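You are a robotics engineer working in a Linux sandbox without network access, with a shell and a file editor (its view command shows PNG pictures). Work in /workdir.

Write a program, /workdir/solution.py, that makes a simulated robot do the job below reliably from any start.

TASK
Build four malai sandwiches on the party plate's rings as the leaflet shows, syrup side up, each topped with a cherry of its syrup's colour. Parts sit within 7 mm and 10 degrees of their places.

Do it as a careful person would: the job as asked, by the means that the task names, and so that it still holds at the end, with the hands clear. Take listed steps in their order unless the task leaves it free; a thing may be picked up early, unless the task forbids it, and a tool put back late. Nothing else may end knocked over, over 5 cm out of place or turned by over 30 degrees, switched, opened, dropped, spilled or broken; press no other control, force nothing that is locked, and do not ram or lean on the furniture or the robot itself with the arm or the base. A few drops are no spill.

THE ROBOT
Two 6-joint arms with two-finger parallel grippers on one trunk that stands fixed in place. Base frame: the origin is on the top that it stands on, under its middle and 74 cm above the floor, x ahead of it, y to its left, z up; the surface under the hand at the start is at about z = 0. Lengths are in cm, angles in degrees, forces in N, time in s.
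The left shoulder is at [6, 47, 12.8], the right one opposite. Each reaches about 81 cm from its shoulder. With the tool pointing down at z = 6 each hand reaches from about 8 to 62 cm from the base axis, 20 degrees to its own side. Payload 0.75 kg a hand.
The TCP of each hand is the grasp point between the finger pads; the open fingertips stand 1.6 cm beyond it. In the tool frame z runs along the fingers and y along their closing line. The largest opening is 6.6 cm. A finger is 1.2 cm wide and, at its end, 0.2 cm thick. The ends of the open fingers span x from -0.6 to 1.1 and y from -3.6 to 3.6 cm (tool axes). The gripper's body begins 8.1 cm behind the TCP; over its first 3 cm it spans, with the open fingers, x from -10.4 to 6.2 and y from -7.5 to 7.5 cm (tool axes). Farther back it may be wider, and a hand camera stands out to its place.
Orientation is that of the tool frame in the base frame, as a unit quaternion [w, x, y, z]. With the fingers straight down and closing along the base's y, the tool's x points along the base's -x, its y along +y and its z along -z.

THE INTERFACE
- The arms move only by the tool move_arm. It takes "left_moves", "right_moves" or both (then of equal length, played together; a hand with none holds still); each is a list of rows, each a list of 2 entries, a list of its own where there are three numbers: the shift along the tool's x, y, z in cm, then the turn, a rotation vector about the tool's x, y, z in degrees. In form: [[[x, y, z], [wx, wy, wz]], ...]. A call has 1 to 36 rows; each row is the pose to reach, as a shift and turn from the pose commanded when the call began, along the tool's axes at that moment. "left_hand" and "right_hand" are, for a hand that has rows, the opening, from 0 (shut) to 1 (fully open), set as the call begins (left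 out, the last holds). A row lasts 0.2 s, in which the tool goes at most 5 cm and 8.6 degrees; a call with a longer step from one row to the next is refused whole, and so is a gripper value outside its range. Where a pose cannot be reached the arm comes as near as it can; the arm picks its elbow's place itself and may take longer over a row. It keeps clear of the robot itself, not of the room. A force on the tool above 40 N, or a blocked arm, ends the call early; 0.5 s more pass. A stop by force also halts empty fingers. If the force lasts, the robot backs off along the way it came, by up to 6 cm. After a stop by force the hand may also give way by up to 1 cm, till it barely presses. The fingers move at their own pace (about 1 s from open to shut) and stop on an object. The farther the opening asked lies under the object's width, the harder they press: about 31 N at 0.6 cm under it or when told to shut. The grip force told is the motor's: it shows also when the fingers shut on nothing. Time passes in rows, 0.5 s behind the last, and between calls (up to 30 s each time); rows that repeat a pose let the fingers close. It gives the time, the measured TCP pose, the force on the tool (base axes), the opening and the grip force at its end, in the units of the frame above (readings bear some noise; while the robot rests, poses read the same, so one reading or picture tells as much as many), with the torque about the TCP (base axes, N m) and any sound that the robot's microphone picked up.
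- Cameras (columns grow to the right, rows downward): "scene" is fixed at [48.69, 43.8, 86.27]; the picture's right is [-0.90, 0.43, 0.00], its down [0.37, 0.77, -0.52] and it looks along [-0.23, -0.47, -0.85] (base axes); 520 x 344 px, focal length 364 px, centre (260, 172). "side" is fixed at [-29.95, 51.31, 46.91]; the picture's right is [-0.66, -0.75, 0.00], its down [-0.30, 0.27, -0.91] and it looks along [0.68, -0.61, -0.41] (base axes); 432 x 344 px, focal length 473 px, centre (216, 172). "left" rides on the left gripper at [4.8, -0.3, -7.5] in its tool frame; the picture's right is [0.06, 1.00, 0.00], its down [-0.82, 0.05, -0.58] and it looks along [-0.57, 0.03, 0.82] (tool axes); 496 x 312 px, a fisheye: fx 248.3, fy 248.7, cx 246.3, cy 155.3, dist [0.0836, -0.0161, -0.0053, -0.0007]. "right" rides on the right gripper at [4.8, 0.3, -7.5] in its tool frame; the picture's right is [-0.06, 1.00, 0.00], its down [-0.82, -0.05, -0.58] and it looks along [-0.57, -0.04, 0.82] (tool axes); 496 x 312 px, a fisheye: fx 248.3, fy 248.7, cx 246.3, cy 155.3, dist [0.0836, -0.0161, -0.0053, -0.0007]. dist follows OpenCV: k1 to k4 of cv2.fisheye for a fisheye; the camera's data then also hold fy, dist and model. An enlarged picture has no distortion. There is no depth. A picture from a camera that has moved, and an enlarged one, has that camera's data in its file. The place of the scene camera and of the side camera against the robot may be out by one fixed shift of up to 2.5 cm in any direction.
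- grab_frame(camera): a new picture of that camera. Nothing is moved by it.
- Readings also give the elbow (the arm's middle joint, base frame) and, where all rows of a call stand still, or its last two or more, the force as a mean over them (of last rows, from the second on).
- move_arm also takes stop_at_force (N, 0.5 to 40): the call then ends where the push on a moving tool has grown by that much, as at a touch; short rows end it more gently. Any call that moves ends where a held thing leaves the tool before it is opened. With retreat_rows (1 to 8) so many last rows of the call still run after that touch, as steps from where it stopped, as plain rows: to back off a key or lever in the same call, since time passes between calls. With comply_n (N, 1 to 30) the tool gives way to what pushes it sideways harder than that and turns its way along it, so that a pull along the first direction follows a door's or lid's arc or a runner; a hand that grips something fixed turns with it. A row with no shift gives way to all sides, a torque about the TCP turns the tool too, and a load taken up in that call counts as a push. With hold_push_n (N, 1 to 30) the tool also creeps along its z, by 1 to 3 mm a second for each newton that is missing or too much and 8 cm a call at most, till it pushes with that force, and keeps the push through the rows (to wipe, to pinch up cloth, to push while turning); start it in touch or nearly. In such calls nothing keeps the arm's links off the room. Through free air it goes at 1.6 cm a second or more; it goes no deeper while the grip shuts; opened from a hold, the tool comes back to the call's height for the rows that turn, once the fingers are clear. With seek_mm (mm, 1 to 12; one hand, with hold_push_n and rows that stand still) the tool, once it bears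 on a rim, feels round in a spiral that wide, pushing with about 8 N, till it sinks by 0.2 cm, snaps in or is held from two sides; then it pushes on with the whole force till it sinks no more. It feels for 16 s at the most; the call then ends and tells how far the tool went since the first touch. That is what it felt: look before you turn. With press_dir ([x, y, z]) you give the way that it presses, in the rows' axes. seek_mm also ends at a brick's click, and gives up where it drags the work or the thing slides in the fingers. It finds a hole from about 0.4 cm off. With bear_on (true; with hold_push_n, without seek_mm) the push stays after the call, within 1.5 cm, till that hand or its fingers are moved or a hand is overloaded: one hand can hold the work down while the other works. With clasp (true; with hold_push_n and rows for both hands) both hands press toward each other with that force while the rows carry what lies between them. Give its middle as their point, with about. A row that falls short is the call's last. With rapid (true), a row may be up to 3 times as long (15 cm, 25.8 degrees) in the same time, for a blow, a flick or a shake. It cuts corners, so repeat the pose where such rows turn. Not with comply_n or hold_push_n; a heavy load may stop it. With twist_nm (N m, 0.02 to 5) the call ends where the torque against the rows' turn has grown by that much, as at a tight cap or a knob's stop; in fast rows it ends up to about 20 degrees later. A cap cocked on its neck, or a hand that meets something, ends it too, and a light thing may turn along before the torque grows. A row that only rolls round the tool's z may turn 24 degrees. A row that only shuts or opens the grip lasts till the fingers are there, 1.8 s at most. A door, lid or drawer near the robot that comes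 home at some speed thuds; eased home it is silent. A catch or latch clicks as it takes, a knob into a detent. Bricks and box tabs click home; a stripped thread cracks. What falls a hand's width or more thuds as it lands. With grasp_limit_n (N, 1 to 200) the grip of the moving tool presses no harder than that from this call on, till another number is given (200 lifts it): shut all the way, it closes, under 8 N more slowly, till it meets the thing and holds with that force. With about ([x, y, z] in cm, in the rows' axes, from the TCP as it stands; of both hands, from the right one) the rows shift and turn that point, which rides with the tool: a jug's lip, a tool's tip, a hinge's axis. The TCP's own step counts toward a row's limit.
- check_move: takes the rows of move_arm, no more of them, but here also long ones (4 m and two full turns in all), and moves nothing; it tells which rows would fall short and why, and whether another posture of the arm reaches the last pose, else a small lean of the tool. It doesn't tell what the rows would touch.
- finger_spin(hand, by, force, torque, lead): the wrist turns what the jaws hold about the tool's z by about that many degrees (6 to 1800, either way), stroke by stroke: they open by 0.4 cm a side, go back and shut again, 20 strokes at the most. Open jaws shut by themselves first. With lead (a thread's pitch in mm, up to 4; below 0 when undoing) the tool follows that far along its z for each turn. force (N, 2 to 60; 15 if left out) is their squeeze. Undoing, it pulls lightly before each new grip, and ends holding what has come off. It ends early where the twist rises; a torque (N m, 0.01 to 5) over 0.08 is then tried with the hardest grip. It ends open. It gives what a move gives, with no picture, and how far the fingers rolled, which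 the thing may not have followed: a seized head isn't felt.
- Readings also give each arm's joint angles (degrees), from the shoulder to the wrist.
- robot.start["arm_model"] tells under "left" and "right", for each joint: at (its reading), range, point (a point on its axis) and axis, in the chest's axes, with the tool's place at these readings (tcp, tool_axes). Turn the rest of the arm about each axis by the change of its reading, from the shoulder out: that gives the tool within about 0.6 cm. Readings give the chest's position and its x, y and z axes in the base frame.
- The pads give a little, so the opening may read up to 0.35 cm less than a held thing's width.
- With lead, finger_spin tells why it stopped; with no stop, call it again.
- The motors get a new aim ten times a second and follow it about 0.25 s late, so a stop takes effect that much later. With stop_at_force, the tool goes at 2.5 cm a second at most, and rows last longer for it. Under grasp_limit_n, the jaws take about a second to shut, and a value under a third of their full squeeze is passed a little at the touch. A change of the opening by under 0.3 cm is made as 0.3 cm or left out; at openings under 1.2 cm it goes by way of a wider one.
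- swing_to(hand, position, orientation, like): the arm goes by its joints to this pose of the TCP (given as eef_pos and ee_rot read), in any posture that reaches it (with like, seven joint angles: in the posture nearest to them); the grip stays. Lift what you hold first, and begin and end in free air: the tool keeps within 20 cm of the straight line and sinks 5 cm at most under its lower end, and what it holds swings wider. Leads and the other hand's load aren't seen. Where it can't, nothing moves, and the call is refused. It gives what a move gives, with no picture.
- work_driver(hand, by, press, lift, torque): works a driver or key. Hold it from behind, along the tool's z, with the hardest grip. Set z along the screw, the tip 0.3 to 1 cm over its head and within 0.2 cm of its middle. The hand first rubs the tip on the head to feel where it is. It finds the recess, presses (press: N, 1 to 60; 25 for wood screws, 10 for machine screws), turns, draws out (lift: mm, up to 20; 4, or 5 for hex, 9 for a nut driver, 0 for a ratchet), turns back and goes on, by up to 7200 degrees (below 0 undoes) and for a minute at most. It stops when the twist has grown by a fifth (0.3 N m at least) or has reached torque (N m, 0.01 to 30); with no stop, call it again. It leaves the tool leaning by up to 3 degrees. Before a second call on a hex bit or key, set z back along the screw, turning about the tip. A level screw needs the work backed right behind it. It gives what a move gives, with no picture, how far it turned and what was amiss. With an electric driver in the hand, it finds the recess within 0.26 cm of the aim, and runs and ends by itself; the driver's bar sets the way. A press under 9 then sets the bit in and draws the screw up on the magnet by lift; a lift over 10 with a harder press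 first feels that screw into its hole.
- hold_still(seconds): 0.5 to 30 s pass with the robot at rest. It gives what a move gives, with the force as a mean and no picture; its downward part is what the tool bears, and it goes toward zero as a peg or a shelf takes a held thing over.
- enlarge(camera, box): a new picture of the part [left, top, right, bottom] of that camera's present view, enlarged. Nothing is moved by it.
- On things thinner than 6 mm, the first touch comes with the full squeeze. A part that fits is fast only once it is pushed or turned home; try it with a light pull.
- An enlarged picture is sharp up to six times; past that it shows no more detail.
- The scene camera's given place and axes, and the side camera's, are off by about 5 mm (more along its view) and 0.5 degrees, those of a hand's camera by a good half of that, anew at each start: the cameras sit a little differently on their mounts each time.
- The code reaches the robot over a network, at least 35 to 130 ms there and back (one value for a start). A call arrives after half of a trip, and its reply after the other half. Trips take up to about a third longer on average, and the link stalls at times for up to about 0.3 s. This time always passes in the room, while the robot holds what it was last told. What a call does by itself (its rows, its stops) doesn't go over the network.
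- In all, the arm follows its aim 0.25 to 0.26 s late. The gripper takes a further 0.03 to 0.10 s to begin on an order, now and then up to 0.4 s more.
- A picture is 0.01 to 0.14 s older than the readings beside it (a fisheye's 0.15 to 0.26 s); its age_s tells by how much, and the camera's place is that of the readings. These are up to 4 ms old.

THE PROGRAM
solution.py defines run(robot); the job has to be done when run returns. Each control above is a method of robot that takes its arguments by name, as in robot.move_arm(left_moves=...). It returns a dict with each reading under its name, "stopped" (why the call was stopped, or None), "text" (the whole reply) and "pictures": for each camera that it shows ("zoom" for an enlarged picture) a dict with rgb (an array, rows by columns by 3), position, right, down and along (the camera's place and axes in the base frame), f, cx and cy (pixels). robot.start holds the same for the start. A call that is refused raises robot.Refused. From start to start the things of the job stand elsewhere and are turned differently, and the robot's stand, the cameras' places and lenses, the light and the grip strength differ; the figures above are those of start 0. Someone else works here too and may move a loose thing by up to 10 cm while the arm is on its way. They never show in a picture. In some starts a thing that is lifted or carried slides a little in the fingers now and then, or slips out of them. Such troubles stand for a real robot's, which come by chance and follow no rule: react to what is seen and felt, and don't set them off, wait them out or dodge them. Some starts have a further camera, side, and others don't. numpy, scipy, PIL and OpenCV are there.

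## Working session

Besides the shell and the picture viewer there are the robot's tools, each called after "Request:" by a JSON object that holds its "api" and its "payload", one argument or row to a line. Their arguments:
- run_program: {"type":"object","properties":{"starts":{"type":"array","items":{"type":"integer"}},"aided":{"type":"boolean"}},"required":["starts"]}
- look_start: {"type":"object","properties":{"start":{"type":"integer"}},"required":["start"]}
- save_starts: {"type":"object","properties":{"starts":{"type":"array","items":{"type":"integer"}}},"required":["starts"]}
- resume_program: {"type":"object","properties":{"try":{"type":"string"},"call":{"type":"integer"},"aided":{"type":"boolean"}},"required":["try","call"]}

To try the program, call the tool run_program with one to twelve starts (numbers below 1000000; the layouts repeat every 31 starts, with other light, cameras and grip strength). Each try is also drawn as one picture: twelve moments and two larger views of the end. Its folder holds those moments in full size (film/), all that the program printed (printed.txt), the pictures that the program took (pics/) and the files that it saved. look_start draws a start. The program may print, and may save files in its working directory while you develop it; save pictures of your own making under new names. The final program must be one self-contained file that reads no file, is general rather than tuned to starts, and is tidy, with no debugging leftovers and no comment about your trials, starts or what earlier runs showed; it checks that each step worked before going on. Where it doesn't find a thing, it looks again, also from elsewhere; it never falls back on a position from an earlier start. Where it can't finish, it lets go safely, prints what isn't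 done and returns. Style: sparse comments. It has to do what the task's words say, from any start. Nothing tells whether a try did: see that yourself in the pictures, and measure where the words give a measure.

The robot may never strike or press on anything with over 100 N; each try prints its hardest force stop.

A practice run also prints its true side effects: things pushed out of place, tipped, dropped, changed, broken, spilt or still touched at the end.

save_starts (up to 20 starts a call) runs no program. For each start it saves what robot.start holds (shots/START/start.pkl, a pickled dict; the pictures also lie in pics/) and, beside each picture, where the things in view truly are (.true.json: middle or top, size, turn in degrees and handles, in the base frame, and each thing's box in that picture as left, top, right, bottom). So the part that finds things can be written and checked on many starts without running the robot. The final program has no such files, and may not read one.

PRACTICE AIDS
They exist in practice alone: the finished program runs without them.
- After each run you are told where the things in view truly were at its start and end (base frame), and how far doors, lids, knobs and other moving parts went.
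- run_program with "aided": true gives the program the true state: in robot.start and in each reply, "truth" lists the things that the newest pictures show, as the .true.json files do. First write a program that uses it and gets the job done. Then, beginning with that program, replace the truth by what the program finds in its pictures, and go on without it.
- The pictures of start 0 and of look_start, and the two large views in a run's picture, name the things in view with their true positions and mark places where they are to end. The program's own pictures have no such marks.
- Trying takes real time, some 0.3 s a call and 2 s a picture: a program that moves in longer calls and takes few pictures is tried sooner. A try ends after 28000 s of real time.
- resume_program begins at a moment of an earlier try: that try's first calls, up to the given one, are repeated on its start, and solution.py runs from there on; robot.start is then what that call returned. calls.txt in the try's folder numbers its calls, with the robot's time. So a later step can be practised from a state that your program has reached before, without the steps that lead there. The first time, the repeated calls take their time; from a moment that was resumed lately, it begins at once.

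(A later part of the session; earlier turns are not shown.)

```bash
cd /workdir; cat src/c_parts.py src/d_arm.py
```

```text
def alike(a, b):
    return a == b or {a, b} == PALE


def chroma(rgb):
    """Red against green, green against blue, and brightness, all as logarithms."""
    r, g, b = np.moveaxis(np.log(rgb + 10), -1, 0)
    return r - g, g - b, g


def edge_score(kind, rgb, top_edge):
    """How sharply, along rows that lead out of a part, its own colour gives way to another."""
    r, g, b = np.moveaxis(rgb, -1, 0)
    if kind.startswith("red"):
        return fall(np.maximum(r - g, 0) + np.minimum(b - g, 0) / 2)
    if kind.startswith("green"):
        return fall(np.maximum(g - np.maximum(r, b), -5) + np.maximum(g - b, 0) / 2)
    if kind == "cheese":
        return fall(np.maximum(np.minimum(r, g) - b, 0))
    # Bread is a little warmer than the trays and brighter on top, but paler than cheese and syrup.
    redness, yellowness, light = chroma(rgb)
    warm = np.clip(yellowness + np.minimum(redness, 0), -0.1, 0.35)
    vivid = np.maximum(0.68 * g - b - 3, 0) + np.maximum(0.68 * r - g - 3, 0)
    return fall(280 * warm + 140 * top_edge * light - 2 * np.maximum(b - r, 0) - 12 * vivid)


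def outline(view, kind, base, R):
    """Points of a part's silhouette, with the directions along and out of it."""
    a = np.arange(64) * np.pi / 32
    out = np.c_[np.cos(a), np.sin(a), 0 * a] @ R.T
    along = np.cross(R[:, 2], out)
    rims = np.array([base + r * out + h * R[:, 2] for r, h in PROFILE[kind]])
    N = unit(np.cross(along, rims.mean(0) - view.pos))
    N *= np.sign((N * out).sum(1))[:, None]
    return rims[(unit(rims - view.pos) * N).sum(-1).argmax(0), np.arange(len(a))], along, out


def part_edges(view, kind, base, R, reach, far_side=False):
    """The edges within reach of a part's outline, as rigid_step takes them."""
    X, along, out = outline(view, kind, base, R)
    top_edge = np.clip(0.5 + 4 * (unit(X - view.pos) * out).sum(1), 0, 1)
    used = top_edge >= 0.6 * far_side
    X, along, out, top_edge = X[used], along[used], out[used], top_edge[used, None]
    span = max(2, int(reach * view.scale(base) + 0.5))
    N, found, strength = find_edges(view, X, along, out, span, lambda rgb, _: edge_score(kind, rgb, top_edge))
    return view.scale(X), X, N, found, np.clip(strength / (np.percentile(strength, 40) + 3), 0, 1) ** 2 * (strength > 3)


def agreement_of(edges, miss):
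    return np.mean((edges[-1] > 0.1) & (np.abs(miss) < np.clip(0.08 * edges[0].mean(), 0.8, 1.8)))


def fit_part(view, kind, base, R=np.eye(3), slack=(4, 4, 2), reach=0.7, stacked=False):
    """Fits a part's outline. Gives the middle of its underside and the share of the outline that agrees.

    A stacked part keeps its height, and its near side, where the layers below show, is left out.
    """
    start, slack = base, np.array((2, 2, 0.02) if stacked else slack)
    for near in reach * np.array([1, 0.6, 0.3, 0.2, 0.1]):
        edges = part_edges(view, kind, base, R, near, stacked and kind in PALE)
        x, miss, _ = rigid_step(*edges, base, (start - base, slack), max(1.2, near * view.scale(base) / 3))
        base = base + x
    return base, agreement_of(edges, miss)


def fit_leaning(views, kind, base, stacked=False):
    """Fits the place and the lean of a part to one or more views. Gives its base, its axes and the agreement."""
    leans = [] if stacked or "cherry" in kind else [0.4 * np.array([np.cos(a), np.sin(a), 0]) for a in np.arange(5) * 0.4 * np.pi]
    slack = np.repeat([1, 0.1 if leans else 0.001], 3)
    far_side, fits = stacked and kind in PALE, []
    for lean in [np.zeros(3)] + leans:
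        R = rotm(lean)
        at = base + UP - R[:, 2]
        for near in (1.2, 0.9, 0.6, 0.4, 0.25, 0.15, 0.1, 0.1):
            edges = [np.concatenate(a) for a in zip(*(part_edges(view, kind, at, R, near, far_side) for view in views))]
            x, miss, _ = rigid_step(*edges, at, (np.zeros(6), slack), max(1.2, near * edges[0].mean() / 3))
            at, R = at + x[:3], rotm(x[3:]) @ R
        lean = np.arccos(min(R[2, 2], 1))
        if lean < 0.9 and at[2] - RADIUS[kind] * np.sin(lean) > -0.7:
            fits.append((at, rotm(lean * unit(np.cross(UP, R[:, 2]))), agreement_of(edges, miss)))
    return max(fits, key=lambda fit: fit[2] + 0.3 * fit[1][2, 2], default=(base, np.eye(3), 0))


def face_colour(view, base, radius, height):
    """Redness and yellowness of a part's top, glare left aside."""
    _, rgb, seen = view.plan(base, 0.6 * radius, base[2] + height, radius / 10)
    if seen.mean() < 0.5:
        return None
    redness, yellowness, light = chroma(rgb[seen])
    strong = np.abs(redness) + yellowness >= np.median(np.abs(redness) + yellowness)
    return np.median(redness[strong]), np.median(yellowness[strong]), np.exp(np.median(light))


def name_part(view, base, small):
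    """The kind of a part by its colour. In bright light cheese is as pale as bread, and its size decides."""
    colour = face_colour(view, base, 0.95 if small else 2.55, 1.0)
    if colour is None:
        return None
    redness, yellowness, light = colour
    if redness > 0.42 and yellowness < 0.75 * redness:
        return "red cherry" if small else "red"
    if redness < -0.17 and yellowness > 0.3:
        return "green cherry" if small else "green"
    if small or not -0.1 < redness < 0.36 or yellowness < 0.03 or light < 80:
        return None
    lead = (yellowness - np.interp(light, [150, 200, 240], [0.43, 0.32, 0.24])) / 0.05
    if abs(lead) < 2:
        fitted, agreement = fit_part(view, "cheese", base, slack=(4, 4, 4))
        lead += (agreement > 0.5) * np.clip(2 - 50 * (fitted[2] - 0.3) / view.pos[2], -1.5, 2)
    return "cheese" if lead > 0 else "bread"


def crowding(view, part, headings):
    """How much stands where the fingertips would come down, judged by sharp edges round the part."""
    X, _, out = outline(view, part.kind, part.base, part.axes)
    gaps = np.arange(0.42, 1.6, 0.06)
    Y = X[:, None] + out[:, None] * gaps[:, None]
    rgb, seen = view.sample(Y)
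    image = cv2.GaussianBlur(view.rgb, (0, 0), 0.8) - cv2.GaussianBlur(view.rgb, (0, 0), 2.0)
    detail = np.abs(cv2.remap(image, view.project(Y).astype(np.float32), None, cv2.INTER_LINEAR)).max(-1)
    edge = seen * detail / (rgb.max(-1) + 40)
    near = (np.clip((edge - 0.018) / 0.03, 0, 1) * np.interp(gaps, [0.4, 1.0, 1.6], [1, 0.6, 0.05])).max(1)
    near = near + np.roll(near, len(near) // 2)
    off = wrap(headings[:, None] + np.pi / 2 - np.arctan2(out[:, 1], out[:, 0]))
    weight = np.exp(-(off * (RADIUS[part.kind] + 0.6) / 0.9) ** 2)
    return weight @ near / weight.sum(1)


class Part:
    """A part that lies somewhere: base is the middle of its underside, doubt how far its height may be out."""

    def __init__(self, kind, base, doubt=0.2, axes=np.eye(3)):
        self.kind, self.base, self.doubt, self.axes = kind, base, doubt, axes
        self.floor, self.clearance = TRAY_FLOOR, 0.3 if "cherry" in kind else 0.15
        self.may_lean = True
        self.failures, self.tried = 0, []

    def lean(self):
        return np.arccos(min(self.axes[2, 2], 1))

    def slope(self, heading):
        """How steeply the part rises toward a heading."""
        return -np.arcsin(self.axes[0, 2] * np.cos(heading) + self.axes[1, 2] * np.sin(heading))

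    def grasp_point(self, heading, tilt, above=0):
        """Where the TCP holds the part, with the fingertips just above its underside."""
        R = tool_axes(heading, tilt - self.slope(heading))
        lowest = min((R @ [x, 0, TIP_Z])[2] for x in TIP_X)
        pad = R @ [0.3, 0, TIP_Z - 0.4]
        return self.base + self.axes @ [-pad[0], -pad[1], self.clearance + above - lowest]

    def watch_point(self, heading, tilt):
        return self.grasp_point(heading, tilt) - 6.5 * tool_axes(heading, tilt)[:, 2]


def round_patches(view, centre, half, z):
    """Patches at about this height that are warmer or brighter than all round them, and whether they are small."""
    step = 0.25
    X, rgb, seen = view.plan(centre, half, z + 0.9, step)
    redness, yellowness, light = chroma(cv2.GaussianBlur(rgb, (0, 0), 0.8))
    warmth, light = np.maximum(redness, yellowness), np.where(seen, light, np.nan)
    ways = [np.array([np.cos(a), np.sin(a)]) for a in np.arange(12) * np.pi / 6]
    for radius, gap, shine, least in ((2.55, 0.85, 0.1, 0.02), (2.55, 0.5, 0.7, 0.01), (0.95, 0.85, 0.1, 0.15)):
        padded, n = np.pad(warmth + shine * light, 16, constant_values=np.nan), len(warmth)
        inner, outer = ([padded[i:i + n, j:j + n] for i, j in (16 + np.round(w * r / step).astype(int) for w in ways)]
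                        for r in (0.62 * radius, radius + gap))
        drop = np.sort(np.array(inner) - np.array(outer), axis=0)
        score = np.nan_to_num(drop[1] + 0.3 * drop[6]) * (drop[1] > least) * ~np.isnan(drop[8])
        score = cv2.GaussianBlur(score.astype(np.float32), (0, 0), 1.2)
        peaks = np.argwhere((score >= cv2.dilate(score, np.ones((11, 11)))) & (score > least))
        for i, j in sorted(peaks, key=lambda ij: -score[tuple(ij)])[:24]:
            yield X[i, j] - UP * 0.9, radius < 2


def spot_parts(view, centre, half, z, lost=()):
    """The parts in sight within a square: patches whose outline has the right size. Those of a lost kind may lean."""
    parts = []
    for rough, small in round_patches(view, centre, half, z):
        if not small and any(dist(rough, part.base) < 1 for part in parts):
            continue
        if not (kind := name_part(view, rough, small)):
            continue
        axes, (base, agreement) = np.eye(3), fit_part(view, kind, rough, slack=(4, 4, 4))
        if agreement > 0.4 and (better := name_part(view, base, small)) not in (None, kind):
            kind, (base, agreement) = better, fit_part(view, better, base, slack=(4, 4, 4))
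        ray = base - view.pos
        doubt = 0.1 + 0.002 * (ray @ ray) / RADIUS[kind]
        if agreement < 0.6 or not -0.5 - doubt < base[2] < z + 2.1 + doubt:
            kind = next((other for other in lost if alike(kind, other)), None)
            if small or kind is None:
                continue
            base, axes, agreement = fit_leaning([view], kind, rough)
            if agreement < 0.65 or base[2] > z + 3:
                continue
        elif doubt > 0.45 and base[2] < 0.5 + doubt:
            base = base + ray * (TRAY_FLOOR - base[2]) / ray[2]
        if not any(dist(base, part.base) < 2 and (not small or part.kind in kind) for part in parts):
            parts.append(Part(kind, base, doubt, axes))
    return parts


class Blocked(Exception):
    """The arm did not get where it was sent."""


def tool_axes(heading, tilt):
    """Fingers down with a level closing line, leaning by tilt toward the heading."""
    return rotm(UP * heading) @ rotm([0, -tilt, 0]) @ np.diag([-1.0, 1.0, -1.0])


def attitude(R):
    """The heading and tilt of a tool's axes."""
    return np.arctan2(-R[0, 1], R[1, 1]), np.arcsin(-R[2, 0])


def skew(v):
    return np.cross(np.eye(3), v)


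class Arm:
    """One arm with its camera. Poses are true ones: the joints' zero errors are learnt from views of the plate."""

    JOINTS = [0, 1, 3, 4, 5, 6]

    def __init__(self, robot, name):
        self.robot, self.name = robot, name
        start = robot.start
        model, chest = start["arm_model"][name], np.array(start["chest position"])
        self.q0 = np.radians(model["at"])[self.JOINTS]
        self.limits = np.radians(model["range"])[self.JOINTS]
        self.points = np.array(model["point"])[self.JOINTS] + chest
        self.axes = unit(np.array(model["axis"])[self.JOINTS])
        self.p0, self.R0 = np.array(model["tcp"]) + chest, from_axes(*model["tool_axes"])
        self.shoulder = self.points[1]
        self.side = np.sign(self.shoulder[1])
        # Filter state: six joint offsets, a height offset, and the plate's x, y and yaw.
        self.state = np.zeros(10)
        self.cov = np.diag(np.r_[np.radians([1.2, 0.7, 0.7, 2.5, 1.5, 2.5]), 0.2, 50, 50, 1] ** 2)
        self.shift = np.zeros(2)
        self.read(start)
        self.q_sent, self.in_step = self.q, False
        self.trim = np.zeros((2, 6))
        camera = View(start["pictures"][name])
        p, R, _ = self.fk(self.q)
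        self.cam_pos, self.cam_R = (camera.pos - p) @ R, R.T @ camera.R
        self.cam_shifts = []

    def fk(self, q):
        R, t, axes, points = np.eye(3), np.zeros(3), [], []
        for axis, point, M in zip(self.axes, self.points, rotm(self.axes * (q - self.q0)[:, None])):
            axes.append(R @ axis)
            points.append(R @ point + t)
            t, R = t + R @ (point - M @ point), R @ M
        p = R @ self.p0 + t
        return p, R @ self.R0, np.vstack([np.cross(axes, p - np.array(points)).T, np.array(axes).T])

    def ik(self, p, R, q):
        for _ in range(40):
            a, B, J = self.fk(q)
            miss = np.r_[p - a, rotv(R @ B.T)]
            if np.abs(miss).max() < 1e-4:
                break
            step = np.linalg.solve(J.T @ J + 1e-5 * np.eye(6), J.T @ miss)
            q = q + step * min(1, 0.3 / np.abs(step).max())
        return q

    def read(self, reply):
        self.width = reply[self.name + "_grip_width"]
        self.q = self.ik(np.array(reply[self.name + "_eef_pos"]), from_quat(reply[self.name + "_ee_rot"]),
                         np.radians(reply[self.name + "_joint angles"])[self.JOINTS])

    def pose(self):
        p, R, _ = self.fk(self.q + self.state[:6])
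        return p + np.r_[self.shift, self.state[6]], R

    def joints_for(self, p, R, near):
        return self.ik(p - np.r_[self.shift, self.state[6]], R, near + self.state[:6]) - self.state[:6]

    def aim_camera(self, view):
        p, R = self.pose()
        shift = np.median(self.cam_shifts, 0) if self.cam_shifts else 0
        view.pos, view.R = p + R @ (self.cam_pos + shift), R @ self.cam_R

    def look(self):
        view = View(self.robot.grab_frame(camera=self.name)["pictures"][self.name])
        if len(self.cam_shifts) < 5 and self.width > FULL_OPEN - 0.1:
            view.pos, view.R = self.cam_pos, self.cam_R
            shift, agreement = camera_shift(view)
            if agreement > 0.7:
                self.cam_shifts.append(shift)
        self.aim_camera(view)
        view.hide_fingers(*self.pose(), self.width)
        keep(self, view)  #D
        return view

    def learn(self, centre, axes, info):
        """Kalman update from a plate fit: the plate lies level on the table."""
        p, _, J = self.fk(self.q + self.state[:6])
        if self.cov[7, 7] > 100:
            self.state[7:] = *centre[:2], rotv(axes)[2]
            self.update(J[:2] @ np.eye(6, 10), -J[:2] @ self.state[:6], 0.4 ** 2 * np.eye(2), keep=True)
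        lever = np.block([[np.eye(3), -skew(centre - p)], [np.zeros((3, 3)), np.eye(3)]])
        H = np.c_[lever @ J, np.eye(6)[:, 2], -np.eye(6)[:, [0, 1, 5]]]
        miss = np.r_[np.r_[self.state[7:9], 0] - centre, rotv(rotm(UP * self.state[9]) @ axes.T)]
        noise = np.linalg.inv(info + 1e-3 * np.eye(6)) + (lever * np.repeat([0.1, 0.004], 3) ** 2) @ lever.T
        if miss @ np.linalg.solve(H @ self.cov @ H.T + noise, miss) > 25:
            self.cov[7:, 7:] += np.diag([25, 25, 0.1])
        self.update(H, miss, noise)

    def update(self, H, miss, noise, keep=False):
        gain = self.cov @ H.T @ np.linalg.inv(H @ self.cov @ H.T + noise)
        if not keep:
            self.state = self.state + gain @ miss
        self.cov = self.cov - gain @ H @ self.cov

    def agree_on(self, centre):
        """Shifts this arm's frame so that the plate lies there in it."""
        self.shift = self.shift + centre - self.state[7:9]
        self.state[7:9] = centre

    def bearing(self, p):
        return np.arctan2(p[1] - self.shoulder[1], p[0] - self.shoulder[0])

    def strain(self, p, heading, tilt):
        """How awkward poses are: stretched out, folded up, elbow swung past the base, or wrist twisted."""
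        hand, upper, fore = (np.linalg.norm(a - b) for a, b in ((self.p0, self.points[4]), self.points[1:3], self.points[[2, 4]]))
        tool = np.array([np.sin(tilt) * np.cos(heading), np.sin(tilt) * np.sin(heading), -np.cos(tilt) + 0 * heading])
        x, y, z = (p[i] - self.shoulder[i] - hand * tool[i] for i in range(3))
        r, d = np.hypot(x, y), np.sqrt(x * x + y * y + z * z)
        bend = np.degrees(np.arccos(np.clip((d * d - upper ** 2 - fore ** 2) / (2 * upper * fore), -1, 1)))
        lift = np.arctan2(z, r) + np.arccos(np.clip((d * d + upper ** 2 - fore ** 2) / (2 * upper * d), -1, 1))
        back = upper * np.cos(lift + 0.2) * y / r * self.side
        slope = lift - np.radians(bend)
        pitch = np.degrees(np.arccos(np.cos(slope) * (x * tool[0] + y * tool[1]) / r + np.sin(slope) * tool[2]))
        twist = np.degrees(np.abs(wrap(heading - np.arctan2(y, x))))
        excess = (38 - bend) / 10, (14 - r) / 2, (back - 8) / 2, (32 - pitch) / 8, (pitch - 108) / 6
        cost = (twist / 70) ** 2 + sum(np.maximum(e, 0) ** 2 for e in excess)
        return np.where((bend < 20) | (r < 10) | (back > 13.5) | (pitch > 120) | (twist > 115), np.inf, cost)

    def dead_band(self, q):
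        """How far each joint's command must lead it to move it down or up, against friction and weight."""
        r = dist(self.fk(q)[0], self.shoulder)
        band = np.radians([[-0.2, -0.35 - 0.043 * r, -0.9, -0.12, -0.3, -0.3], [0.2, 0.95 - 0.024 * r, 0.15, 0.12, 0.3, 0.3]])
        return np.sort(band + self.trim, axis=0)

    def row_to(self, q):
        (p0, R0, _), (p, R, _) = self.fk(self.q_sent), self.fk(q)
        return [((p - p0) @ R0).tolist(), np.degrees(rotv(R0.T @ R)).tolist()]

    def path(self, p, heading, tilt, pace):
        """Joint angles along an eased straight line that keeps its distance from the arm's own base."""
        p0, R0 = self.pose()
        heading0, tilt0 = attitude(R0)
        heading0 = self.bearing(p0) + wrap(heading0 - self.bearing(p0))
        heading = self.bearing(p) + wrap(heading - self.bearing(p))
        rest = rotv(tool_axes(heading0, tilt0).T @ R0)
        turn = np.degrees(np.hypot(heading - heading0, tilt - tilt0))
        n = int(np.clip(np.ceil(max(np.linalg.norm(p - p0) / pace, turn / 3.5)), 3, 34))
        q, path = self.q, []
        for u in (1 - np.cos(np.linspace(0, np.pi, n + 1)[1:])) / 2:
            at = p0 + (p - p0) * u
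            least = min(28, (1 - u) * dist(p0, self.shoulder) + u * dist(p, self.shoulder))
            at[:2] += unit((at - self.shoulder)[:2]) * max(0, least - dist(at, self.shoulder))
            R = tool_axes(heading0 + (heading - heading0) * u, tilt0 + (tilt - tilt0) * u) @ rotm(rest * (1 - u))
            q = self.joints_for(at, R, q)
            path.append(q)
        return path

    def can_reach(self, points, heading, tilt):
        path = self.path(points[0], heading, tilt, 5)[-1:]
        for p in points[1:]:
            path.append(self.joints_for(p, tool_axes(heading, tilt), path[-1]))
        reply = self.robot.check_move(**{self.name + "_moves": [self.row_to(q) for q in path]})
        return not any("fall short" in key for key in reply)

    def follow(self, aims, opening):
        """Commands these joint angles in turn, in steps and calls as short as the robot wants them."""
        steps, last = [], self.q_sent
        for q in aims:
            (p0, R0, _), (p, R, _) = self.fk(last), self.fk(q)
            steps += list(np.linspace(last, q, 2 + int(max(np.linalg.norm(p - p0) / 4.5, np.linalg.norm(rotv(R0.T @ R)) / 0.135)))[1:])
            last = q
        for i in range(0, len(steps), 36):
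            order = {self.name + "_moves": [self.row_to(q) for q in steps[i:i + 36]], "grasp_limit_n": GRIP_FORCE}
            if opening is not None:
                order[self.name + "_hand"] = min(1.0, opening / FULL_OPEN)
            try:
                reply = self.robot.move_arm(**order)
            except self.robot.Refused as refusal:
                raise Blocked(str(refusal)) from refusal
            self.read(reply)
            self.q_sent = steps[i:i + 36][-1]
            if reply["stopped"] or any("short" in key for key in reply):
                self.q_sent, self.in_step = self.q, False
                log("   !!", reply["text"][:420])  #D
                raise Blocked(reply["stopped"] or "out of reach")

    def get_in_step(self):
        """Rows count from the commanded pose, which isn't told: this sets it to a known one. For free air only."""
        p, R, _ = self.fk(self.q_sent)
        x, y, z, w = Rotation.from_matrix(R).as_quat()
        like = np.insert(np.degrees(self.q), 2, 0).tolist()
        with suppress(self.robot.Refused):
            self.read(self.robot.swing_to(hand=self.name, position=p.tolist(), orientation=[w, x, y, z], like=like))
            self.in_step = True

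    def go(self, p, heading, tilt, opening=None, pace=1.6, touch=False):
        """Moves to a pose and gives what is left of the way. With touch, something may stop the hand short."""
        for _ in range(3):
            start, last, lead, aims = self.q, self.q, self.q_sent - self.q, []
            for q in self.path(p, heading, tilt, pace):
                lead, last = np.clip(lead + 30 * (q - last), *self.dead_band(q)), q
                aims.append(q + lead)
            self.follow(aims + aims[-1:], opening)
            left = p - self.pose()[0]
            MOVES.append((self.name, start, last, lead, self.dead_band(last), self.trim.copy(), self.q, touch, self.width, np.array(aims), left))  #D
            if np.linalg.norm(left) > 0.4: log("   go", self.name, p, "left", left, "touch" * touch)  #D
            if touch:
                return left
            driven = (np.abs(lead - self.dead_band(last)) < 0.001) & (np.abs(last - start) > 0.005)
            self.trim = np.clip(self.trim + 0.25 * driven * np.clip(last - self.q, -0.005, 0.005), -0.012, 0.012)
            if np.linalg.norm(left) < 0.7:
                return left
            self.get_in_step()
        raise Blocked("the hand does not arrive")

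    def grip(self, opening):
        for _ in range(4):
            before = self.width
            self.follow([self.q_sent] * 2, opening)
            if abs(self.width - opening) < 0.25 or abs(self.width - before) < 0.06:
                break
```

```bash
cd /workdir; cat src/e_job.py
```

```text
TILTS = np.radians([-20, -12, -5, 3, 10, 15, 20, 25])
TURNS = np.radians(np.arange(-100, 101, 5))
# Where the left hand looks over its half of the table (x, y, z, heading, tilt); the right hand mirrors it.
SURVEY = [(34, 38, 20, 0, 0), (24, 38, 20, 0, -5), (18, 32, 18, -90, -15), (11, 26, 18, -85, -15),
          (24, 22, 22, 0, -5), (34, 22, 20, 0, 0)]


def opening_for(kind):
    return 2 * RADIUS[kind] + (1.3 if "cherry" in kind else 0.9)


def holds(arm, kind):
    return -1.3 < arm.width - 2 * RADIUS[kind] < 0.4


class Job:
    def __init__(self, robot):
        self.arms = [Arm(robot, "left"), Arm(robot, "right")]
        self.busy = None
        self.grasp = None
        self.plate, self.plate_view = None, None
        self.layer, self.stacks = 0, [0] * 4
        self.tries = np.zeros((len(LAYERS), 4), int)
        self.loose = []
        # How far ahead the table is known to be free; the leaflet stands beyond.
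        self.fence = np.inf

    # Seeing

    def place_of(self, ring, layer):
        centre, R = self.plate
        return centre + R @ [*RINGS[ring], LEVELS[layer]]

    def top_of(self, ring):
        """The surface on which a further part would lie."""
        return self.place_of(ring, min(self.stacks[ring], len(LAYERS) - 1))

    def over_plate(self, p, margin=0):
        return self.plate is not None and dist(p, self.plate[0]) < PLATE_HALF + margin

    def track_plate(self, arm, view):
        fit = self.plate and fit_plate(view, *self.plate, (12, 6, 3, 2))
        if not fit and (rough := spot_plate(view)):
            fit = fit_plate(view, *rough, (30, 20, 12, 6, 3, 2))
        if not fit:
            return
        centre, R, info = fit
        yaw = rotv(self.plate[1])[2] if self.plate else 0
        R = R @ rotm(UP * np.round((yaw - rotv(R)[2]) / (np.pi / 2)) * np.pi / 2)
        pos, axes = view.pos, view.R
        arm.learn(centre, R, info)
        arm.aim_camera(view)
        turn = view.R @ axes.T
        if self.plate is None or dist(pos, centre) < 20 or dist(self.plate[0], centre) > 2.5:
            self.plate, self.plate_view = (view.pos + turn @ (centre - pos), turn @ R), view

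    def is_bare(self, view, ring):
        """Whether a view shows the top part of a sandwich in its place, its far edge not covered by another."""
        layer = self.stacks[ring] - 1
        base, agreement = fit_part(view, LAYERS[layer][ring], self.place_of(ring, layer), stacked=True)
        return agreement > 0.75 and dist(base, self.place_of(ring, layer)) < 0.55

    def is_stacked(self, seen, view=None):
        """Whether a sighting must be one of the parts already in place."""
        for ring, n in enumerate(self.stacks):
            away, depth = dist(seen.base, self.top_of(ring)), self.top_of(ring)[2] - seen.base[2]
            if "cherry" in seen.kind:
                own = n == len(LAYERS) and away < 1.5 and seen.kind == LAYERS[-1][ring]
                if own or (away < 2.7 and depth > 1.5):
                    return True
            elif n and away < 3.2 and (depth > 0.45 or (away < 1.5 and view and self.is_bare(view, ring))):
                return True
        return False

    def note(self, view, seen):
        """Enters a sighting in the list of loose parts and gives the entry."""
        if seen.base[0] > self.fence or (seen.base[2] > 1.9 + seen.doubt and not self.over_plate(seen.base)):
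            return None
        if max(self.stacks) and self.over_plate(seen.base, 2 * seen.doubt - 1):
            # Among the sandwiches only a part of the present layer can be loose, and only a near view tells.
            kinds = LAYERS[self.layer]
            if {seen.kind, kinds[0]} == PALE:
                seen.kind, seen.base = kinds[0], fit_part(view, kinds[0], seen.base, slack=(4, 4, 4))[0]
            if seen.kind not in kinds or np.linalg.norm(seen.base - view.pos) > 23 or self.is_stacked(seen, view):
                return None
        for part in self.loose:
            if alike(part.kind, seen.kind) and dist(part.base, seen.base) < 2.4:
                if seen.doubt < max(1.2 * part.doubt, 0.5) and (part.may_lean or not seen.lean()):
                    part.kind, part.base, part.doubt = seen.kind, seen.base, seen.doubt
                return part
        self.loose.append(seen)
        return seen

    def stack_under(self, part):
        """The top of the sandwich on which a part lies, or None."""
        tops = [self.top_of(ring) for ring, n in enumerate(self.stacks) if n]
        return next((top for top in tops if dist(part.base, top) < 2.5), None)

    def measure(self, view, part):
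        """Fits a loose part anew. On a sandwich its height is known, and a cherry is too small to tell its own."""
        top = self.stack_under(part)
        if top is None and "cherry" not in part.kind:
            return fit_part(view, part.kind, part.base, part.axes, reach=0.9)
        return fit_part(view, part.kind, np.r_[part.base[:2], part.floor if top is None else top[2]], stacked=True)

    def see(self, arm):
        view = arm.look()
        self.track_plate(arm, view)
        return view

    def lost_kinds(self):
        wanted = [kind for kind, n in zip(LAYERS[self.layer], self.stacks) if n == self.layer]
        return {kind for kind in wanted if sum(part.kind == kind for part in self.loose) < wanted.count(kind)}

    def list_parts(self, arm, view, lost=()):
        """Notes the loose parts in a view and gives them."""
        p = arm.pose()[0]
        heights = [TRAY_FLOOR, LEVELS[self.layer]] if self.layer and self.over_plate(p, 4) else [TRAY_FLOOR]
        seen = [part for z in heights for part in spot_parts(view, p, min(32, 8 + 1.2 * p[2]), z, lost)]
        return [part for part in dict.fromkeys(self.note(view, part) for part in seen) if part]

    def visit(self, arm, p, heading, tilt):
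        """The view from a pose, or None if the hand can't get there."""
        self.take_turn(arm)
        try:
            self.travel(arm, p, heading, tilt, FULL_OPEN)
        except Blocked:
            return None
        return self.see(arm)

    def look_at(self, arm, point, away, turn=0):
        """The view of a point that far beyond the fingers, from the easiest pose."""
        heading = arm.bearing(point) + turn
        poses = [(point - tool_axes(heading, tilt) @ [-3.5, 0, away], heading, tilt) for tilt in TILTS]
        pose = min(poses, key=lambda pose: self.awkwardness(arm, *pose) + (pose[2] / 0.3) ** 2)
        return self.visit(arm, *pose) if self.awkwardness(arm, *pose) < 8 else None

    def look_around(self, arm, spot, away=10, turn=0):
        view = self.look_at(arm, spot, away, turn)
        lost = self.lost_kinds() | {part.kind for part in self.loose if part.lean()}
        seen = self.list_parts(arm, view, lost) if view else []
        log("  around", spot, [(p.kind, *p.base.round(1).tolist(), round(np.degrees(p.lean()))) for p in seen if p.kind in LAYERS[self.layer]])  #D
        return seen

    def locate(self, arm, ring, kind):
        """Where the part that was put on a ring lies, looked for from several sides; None if it isn't there."""
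        for turn in (0, 0.7, -0.7):
            view = self.look_at(arm, 0.65 * self.top_of(ring) + 0.35 * self.plate[0], 12, turn)
            if view is not self.plate_view:
                log("  check: no plate", view)  #D
                continue
            for x, y in ((0, 0), (1.2, 0), (-1.2, 0), (0, 1.2), (0, -1.2), (1, 1), (1, -1), (-1, 1), (-1, -1)):
                base, agreement = fit_part(view, kind, self.top_of(ring) + [x, y, 0], self.plate[1], stacked=True)
                log("  check", kind, ring, base - self.top_of(ring), "%.2f" % agreement, name_part(view, base, "cherry" in kind), truth_error(kind, base, self.plate, 1))  #D
                if agreement > 0.6 and alike(name_part(view, base, "cherry" in kind), kind):
                    return base
        return None

    # Moving

    def take_turn(self, arm):
        """Clears the other arm out of the way."""
        if self.busy not in (None, arm):
            self.park(self.busy)
        self.busy = arm

    def park(self, arm):
        self.travel(arm, np.array([26, 34 * arm.side, 14.0]), -0.3 * arm.side, 0, FULL_OPEN)
        self.busy = None

    def rise(self, arm, z):
        p, R = arm.pose()
        if p[2] < z - 0.4:
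            arm.go(np.r_[p[:2], z], *attitude(R), pace=0.8)

    def travel(self, arm, p, heading, tilt, opening=None):
        self.rise(arm, 6.5 + 0.8 * max(self.stacks))
        if not arm.in_step:
            arm.get_in_step()
        arm.go(p, heading, tilt, opening)

    def carry_height(self, start, end):
        """A height for a part's underside that clears the rims and the stacks along the way."""
        top = 2.0
        for ring, n in enumerate(self.stacks):
            if min(dist(p, self.place_of(ring, 0)) for p in np.linspace(start, end, 20)) < 8:
                top = max(top, LEVELS[n])
        return max(top, start[2], end[2]) + 1.5

    # Planning

    def awkwardness(self, arm, p, heading, tilt):
        """The arm's strain in a pose, and how far the gripper's body reaches toward the leaflet."""
        nose = 10.4 * np.cos(tilt) - 8.1 * np.sin(tilt)
        front = p[0] + np.maximum(nose * np.cos(heading) + 3.5 * np.abs(np.sin(heading)), 7.5 * np.abs(np.sin(heading)))
        return arm.strain(p, heading, tilt) + (np.maximum(front - self.fence - 2, 0) / 1.5) ** 2

    def costs(self, arm, base, above):
        """The cost of every tilt (rows) and heading (columns) for a grasp at this place and the way up from it."""
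        heading, tilt = np.meshgrid(arm.bearing(base) + TURNS, TILTS)
        cost = np.maximum(*(self.awkwardness(arm, base + UP * (1.9 + z), heading, tilt) for z in (0, above)))
        return cost + 0.3 * ((tilt - 0.2) / 0.25) ** 2

    def stack_cost(self, part, headings):
        """How near the flaring fingers would come to the sandwiches beside a part."""
        cost, across = 0 * headings, np.c_[-np.sin(headings), np.cos(headings)]
        for ring, n in enumerate(self.stacks):
            to_stack = self.top_of(ring) - part.base
            if n and to_stack[2] > 0.3 and dist(self.top_of(ring), part.base) > 2.6:
                span = opening_for(part.kind) / 2 + 0.2 + 0.8 * to_stack[2]
                nearest = np.clip(across @ to_stack[:2], -span, span)[:, None] * across
                cost += 10 * np.maximum(3.9 - np.linalg.norm(to_stack[:2] - nearest, axis=1), 0) ** 2
        return cost

    def options(self, arm, part, target, extra=0):
        """(cost, attitude at the part, attitude at the target), cheapest first.

        The fingers close along a level line of the part, and the two tilts bring it down level.
        """
        headings, put_headings = arm.bearing(part.base) + TURNS, arm.bearing(target) + TURNS
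        take = self.costs(arm, part.base, 6) + (part.slope(headings + np.pi / 2) / 0.08) ** 2 + extra
        put = self.costs(arm, target, 3.5)
        askew = TILTS[:, None, None] - part.slope(headings)[:, None] - TILTS
        total = take[..., None] + put.min(1) + (askew / (0.01 + 0.2 * part.lean())) ** 2
        best, total = total.argmin(2), total.min(2) + dist(part.base, target) / 40 + 3 * part.failures
        order = np.unravel_index(np.argsort(total, axis=None)[:min(60, np.isfinite(total).sum())], total.shape)
        return [(total[i, j], (headings[j], TILTS[i]), (put_headings[put[best[i, j]].argmin()], TILTS[best[i, j]]))
                for i, j in zip(*order)]

    def cheapest(self, part, target):
        plans = [(found[0][0], arm) for arm in self.arms if (found := self.options(arm, part, target))]
        return min(plans, key=lambda plan: plan[0], default=(np.inf, None))

    def obstacle(self, target):
        return next((part for part in self.loose if dist(part.base, target) < RADIUS[part.kind] + 3.4), None)

    def route(self, part, ring):
        """(cost, arm, first ring to go to). A part too far for one arm halts on another ring and is taken anew."""
        if part.kind != LAYERS[self.layer][ring]:
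            return np.inf, None, ring
        routes = [(*self.cheapest(part, self.top_of(ring)), ring)]
        for other in range(4) if routes[0][0] > 6 + 3 * part.failures else []:
            halt = self.top_of(other)
            if other != ring and self.stacks[other] < len(LAYERS) and not self.obstacle(halt):
                cost, arm = self.cheapest(part, halt)
                cost += self.cheapest(Part(part.kind, halt), self.top_of(ring))[0] + 3
                routes.append((cost + 5 * (self.stacks[other] - self.layer), arm, other))
        return min(routes, key=lambda route: route[0])

    def next_move(self):
        """(arm, part, ring, whether it stays there): strays on the plate come first, then the hardest. Or None."""
        rings = [ring for ring in range(4) if self.stacks[ring] == self.layer]
        parts = [part for part in self.loose if part.kind in LAYERS[self.layer] and part.failures < 5]
        routes = [[self.route(part, ring) for ring in rings] for part in parts]
        costs = np.array([[min(route[0], 1000) for route in row] for row in routes]).reshape(len(parts), len(rings))
        for i, part in enumerate(parts):
            if self.over_plate(part.base):
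                costs[i] += [dist(part.base, self.top_of(ring)) / 4 - 100 for ring in rings]
        moves = []
        for i, j in zip(*linear_sum_assignment(costs)):
            cost, arm, stop = routes[i][j]
            if np.isfinite(cost) and self.obstacle(self.top_of(stop)) in (None, parts[i]):
                moves.append((abs(costs[i, j]), (arm, parts[i], stop, stop == rings[j])))
        return max(moves, key=lambda move: move[0])[1] if moves else None

    def choose_grasp(self, arm, part, target, extra=0):
        """The attitudes of the best option that doesn't bring the hand against the robot itself."""
        nearer = 0.7 * unit((arm.shoulder - part.base) * [1, 1, 0])
        for _, take, put in self.options(arm, part, target, extra):
            way = [part.watch_point(*take) + nearer, part.grasp_point(*take) + nearer]
            if dist(part.base, arm.shoulder) > 26 or arm.can_reach(way, *take):
                return take, put
        raise Blocked("no grasp is in reach")

    # Picking and placing

    def check_part(self, arm, part, target):
        """Looks at a level part from near. Gives the view, or None if the part isn't there."""
        take, _ = self.choose_grasp(arm, part, target)
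        self.travel(arm, part.watch_point(*take), *take, FULL_OPEN)
        view = self.see(arm)
        if part in self.list_parts(arm, view):
            return view
        base, agreement = self.measure(view, part)
        if agreement < 0.5 or np.linalg.norm(base - part.base) > 1.5 or self.is_stacked(Part(part.kind, base)):
            return None
        part.base = base
        return view if alike(name_part(view, base, "cherry" in part.kind), part.kind) else None

    def study_part(self, arm, part):
        """Measures a part's height and lean from three sides. Gives the last view, or None if the part isn't there."""
        views = [view for turn in (-0.9, 0.9, 0) if (view := self.look_at(arm, part.base, 9, turn))]
        stacked = self.stack_under(part) is not None
        kinds = [part.kind] if stacked else [kind for kind in RADIUS if alike(kind, part.kind)]
        fits = [(*fit_leaning(views, kind, part.base, stacked), kind) for kind in kinds if views]
        base, axes, agreement, kind = max(fits, key=lambda fit: fit[2] + 0.1 * (fit[3] == part.kind), default=[0] * 4)
        log("  study", len(views), kind, base, "n", np.array(axes)[..., 2:].ravel(), [round(f[2], 2) for f in fits], truth_error(kind, base + 0.5 * HEIGHT[kind] * (axes[:, 2] - UP)))  #D
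        if agreement < 0.45 or self.is_stacked(Part(kind, base)):
            return None
        part.kind, part.base, part.floor = kind, base, max(base[2], 0)
        part.axes = axes if axes[2, 2] < np.cos(0.1) else np.eye(3)
        return views[-1]

    def pick(self, arm, part, target):
        """Takes a part up. Gives where its base is in the tool frame and the attitude to put it down in, or None."""
        kind = part.kind
        part.failures += 1
        view = self.study_part(arm, part) if part.may_lean else self.check_part(arm, part, target)
        part.may_lean = True
        if view is None:
            self.loose.remove(part)
        if view is None or part.kind != kind:
            return None
        headings = arm.bearing(part.base) + TURNS
        extra = 12 * crowding(view, part, headings) + self.stack_cost(part, headings)
        for failed in part.tried:
            extra += 4 * np.exp(-(wrap(headings - failed, np.pi) / 0.25) ** 2)
        take, put = self.choose_grasp(arm, part, target, extra)
        if dist(arm.pose()[0], part.watch_point(*take)) > 1.5 or abs(wrap(attitude(arm.pose()[1])[0] - take[0])) > 0.3:
            self.travel(arm, part.watch_point(*take), *take)
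        for _ in range(4):
            arm.go(part.grasp_point(*take, HEIGHT[kind] + 1.2), *take, opening_for(kind), pace=1.0)
            base, agreement = self.measure(self.see(arm), part)
            log("  low", np.degrees(take), np.degrees(put), "crowd %.2f" % (extra[np.abs(headings - take[0]).argmin()] / 12), base, base - part.base, "%.2f" % agreement, truth_error(part.kind, base))  #D
            if agreement < (0.5 if self.stack_under(part) is None else 0.6):
                return None
            part.base = base
            if dist(part.grasp_point(*take, HEIGHT[kind] + 1.2), arm.pose()[0]) < 0.35:
                break
        part.tried.append(take[0])
        if arm.go(part.grasp_point(*take), *take, pace=0.6, touch=True)[2] < -0.35:
            return None
        arm.grip(0)
        p, R = arm.pose()
        log("  grip", part.grasp_point(*take) - p, arm.width, LAST[0][arm.name + "_grip_force"])  #D
        if not holds(arm, kind):
            # Fingers that stall early have met the floor; fingers that shut have passed over the part.
            part.clearance = np.clip(part.clearance + 0.2 * np.sign(arm.width - 2 * RADIUS[kind]), -0.1, 0.55)
            arm.grip(opening_for(kind))
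            return None
        self.grasp = p, *take
        return ((part.base - p) @ R) * [1, 0, 1], *put

    def find_in_hand(self, arm, view, kind, hold):
        """Where the held part's base now is in the tool frame."""
        if not holds(arm, kind):
            raise Blocked("the part left the fingers")
        p, R = arm.pose()
        squeeze = max(0, 1 - (arm.width + 0.1) / (2 * RADIUS[kind])) * ("cherry" not in kind)
        shape = np.eye(3) - squeeze * np.outer(R[:, 1], R[:, 1])
        base, agreement = fit_part(view, kind, p + R @ hold, shape, slack=(0.5, 0.5, 0.2), reach=0.6)
        log("  carry", "slid", (base - p) @ R - hold, "%.2f" % agreement, "plate", self.plate_view is view, truth_error(kind, base, self.plate))  #D
        return (base - p) @ R if agreement > 0.4 else hold

    def put(self, arm, part, ring, hold, heading, tilt):
        """Carries the held part to a ring, measures both there and sets it down."""
        R = tool_axes(heading, tilt)
        height = self.carry_height(part.base, self.top_of(ring)) + RADIUS[part.kind] * np.sin(part.lean())
        self.rise(arm, height - (R @ hold)[2])
        plate_seen, back = False, 0
        for _ in range(6):
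            # Where too little of the plate shows from over the ring, it is measured from farther back.
            aside = back * (R[:, 0] * [1, 1, 0] + UP * 0.6)
            arm.go(np.r_[self.top_of(ring)[:2], height] - R @ hold + aside, heading, tilt)
            view = self.see(arm)
            hold = self.find_in_hand(arm, view, part.kind, hold)
            plate_seen |= view is self.plate_view
            if plate_seen and dist(self.top_of(ring), arm.pose()[0] + arm.pose()[1] @ hold) < 0.5:
                break
            back = 0 if plate_seen else min(back + 6, 12)
        else:
            raise Blocked("the ring is not found under the part")
        left = arm.go(self.top_of(ring) - R @ hold - UP * 0.05, heading, tilt, pace=0.5, touch=True)
        log("  down", np.degrees([heading]), left, arm.width)  #D
        if left[2] < -0.6:
            raise Blocked("the part does not come down")
        self.release(arm, part.kind)

    def release(self, arm, kind):
        arm.grip(opening_for(kind))
        self.grasp = None
        self.rise(arm, arm.pose()[0][2] + 3)

    def put_back(self, arm, part):
        """Takes a part that is still in the fingers back to where it lay, and opens them."""
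        arm.grip(0)
        with suppress(Blocked):
            if holds(arm, part.kind):
                p, heading, tilt = self.grasp
                self.travel(arm, np.r_[p[:2], 6.5 + 0.8 * max(self.stacks)], heading, tilt)
                arm.go(p, heading, tilt, pace=0.5, touch=True)
        self.release(arm, part.kind)

    def transfer(self, arm, part, ring, stays):
        """Brings one part to a ring. Whatever goes wrong, the list of loose parts is brought up to date."""
        self.take_turn(arm)
        try:
            if held := self.pick(arm, part, self.top_of(ring)):
                self.loose.remove(part)
                self.put(arm, part, ring, *held)
                self.tries[self.layer, ring] += stays
                tolerance = 0.4 if self.tries[self.layer, ring] < 3 else 0.55
                self.stacks[ring] += self.is_placed(arm, ring, part.kind, tolerance if stays else -1)
                return
        except Blocked:
            log("blocked", traceback.format_exc()[-100:].replace("\n", " "))  #D
            if self.grasp:
                self.put_back(arm, part)
                here = arm.pose()[0]
                self.recover(arm, (here + 0.2 * (part.base - here)) * [1, 1, 0])
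                self.look_around(arm, self.top_of(ring))
                return
        if part not in self.recover(arm, part.base) and part in self.loose:
            self.loose.remove(part)
            self.recover(arm, part.base)

    def is_placed(self, arm, ring, kind, tolerance):
        """Whether the part on top of a ring lies in its place; if not, it is listed as loose."""
        base = self.locate(arm, ring, kind)
        if base is None:
            self.recover(arm, self.top_of(ring))
            return False
        if dist(base, self.top_of(ring)) > tolerance:
            self.loose.append(Part(kind, base))
            self.loose[-1].may_lean = False
        return dist(base, self.top_of(ring)) <= tolerance

    def recover(self, arm, spot):
        """Looks round a spot, from several sides until no part is lost. Gives the parts seen."""
        seen = []
        for away, turn in ((10, 0), (17, 0), (11, 1), (11, -1)):
            seen += self.look_around(arm, spot, away, turn)
            if not self.lost_kinds():
                break
        return seen

    # The whole job

    def survey(self, arm):
        for x, y, z, heading, tilt in SURVEY:
            if view := self.visit(arm, np.array([x, y * arm.side, z], float), np.radians(heading * arm.side), np.radians(tilt)):
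                self.list_parts(arm, view)

    def find_plate(self, arm):
        for x, y in ((30, 0), (30, -12), (30, 12), (20, 0), (40, 0)):
            if self.plate is None:
                self.look_at(arm, np.array([x, y, 0.0]), 18)
        if self.plate is None:
            raise Blocked("the plate is not found")

    def calibrate(self, arm):
        """Shows the plate to an arm's camera from three sides."""
        good = 0
        for back, z, turn, tilt in ((9, 12, 0.6, 0.25), (10, 14, 0, 0), (8, 10, -0.5, 0.25), (6, 15, 0.3, 0.1), (10, 11, -0.3, 0.1)):
            centre = self.plate[0] * [1, 1, 0]
            p = centre + back * unit((arm.shoulder - centre) * [1, 1, 0]) + UP * z
            if view := self.visit(arm, p, arm.bearing(centre) + turn * arm.side, tilt):
                self.list_parts(arm, view)
                good += view is self.plate_view
            if good == 3:
                break
        log("calibrated", arm.name, good, np.degrees(arm.state[:6]), arm.state[6:], arm.cam_shifts[-1], len(arm.cam_shifts))  #D
        if not good:
            raise Blocked(f"the {arm.name} camera does not find the plate")

    def prepare(self):
        for arm in self.arms:
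            self.see(arm)
            self.park(arm)
        for arm in self.arms[::-1]:
            self.survey(arm)
            self.find_plate(arm)
            self.calibrate(arm)
        left, right = (arm.state[7:9].copy() for arm in self.arms)
        if dist(left, right) < 3:
            for arm in self.arms:
                arm.agree_on((left + right) / 2)
            self.plate = self.plate[0] + np.r_[self.busy.shift, 0], self.plate[1]
        self.fence = max([part.base[0] + 5 for part in self.loose if "cherry" not in part.kind] + [self.plate[0][0] + 14])
        self.loose = [part for part in self.loose if part.base[0] < self.fence]
        for part in self.loose:
            part.may_lean = False
        log("parts", len(self.loose), [(p.kind, *p.base.round(1).tolist()) for p in self.loose], "plate", self.plate[0])  #D

    def search(self):
        """Looks over the whole table, from nearer and nearer, until there is a part to move."""
        log("search")  #D
        for away, step in ((18, 15), (11, 10)):
            spots = [np.array([x, y, 0.0]) for x in np.arange(8, self.fence - 3, step) for y in np.arange(-50, 46, step)]
            for arm in sorted(self.arms, key=lambda arm: arm is not self.busy):
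                mine = [spot for spot in spots if (spot[1] - self.plate[0][1]) * arm.side > -step / 2
                        and dist(spot, arm.shoulder) > 17 and dist(spot, (0, 0)) > 15]
                while mine:
                    mine.sort(key=lambda spot: dist(spot, arm.pose()[0]))
                    if self.look_around(arm, mine.pop(0), away) and (move := self.next_move()):
                        return move
        raise Blocked("a part is not found or can't be taken")

    def review(self):
        """Looks at the top of every sandwich again, and takes back what isn't in its place."""
        for ring, kind in enumerate(LAYERS[self.layer]):
            self.stacks[ring] -= 1
            self.stacks[ring] += self.is_placed(self.busy, ring, kind, 0.6)

    def build(self):
        self.prepare()
        for _ in range(48):
            arm, part, ring, stays = self.next_move() or self.search()
            log("MOVE", arm.name, part.kind, part.base, "to", ring, stays)  #D
            self.transfer(arm, part, ring, stays)
            if min(self.stacks) > self.layer:
                self.review()
            if min(self.stacks) == len(LAYERS):
                return
            if min(self.stacks) > self.layer:
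                self.loose = [part for part in self.loose if part.kind not in LAYERS[self.layer] or not self.over_plate(part.base)]
                self.layer += 1
        raise Blocked("too many tries")

    def finish(self):
        """Clears the hands away and tells what is left to do."""
        if self.busy:
            with suppress(Blocked):
                self.park(self.busy)
        for ring, n in enumerate(self.stacks):
            if n < len(LAYERS):
                print(f"Not done: the {RING_NAMES[ring]} sandwich lacks", ", ".join(layer[ring] for layer in LAYERS[n:]))
        log("END", self.stacks)  #D


def run(robot):
    job = Job(robot)
    try:
        job.build()
    except Blocked as reason:
        print("Stopped:", reason)
    job.finish()
```

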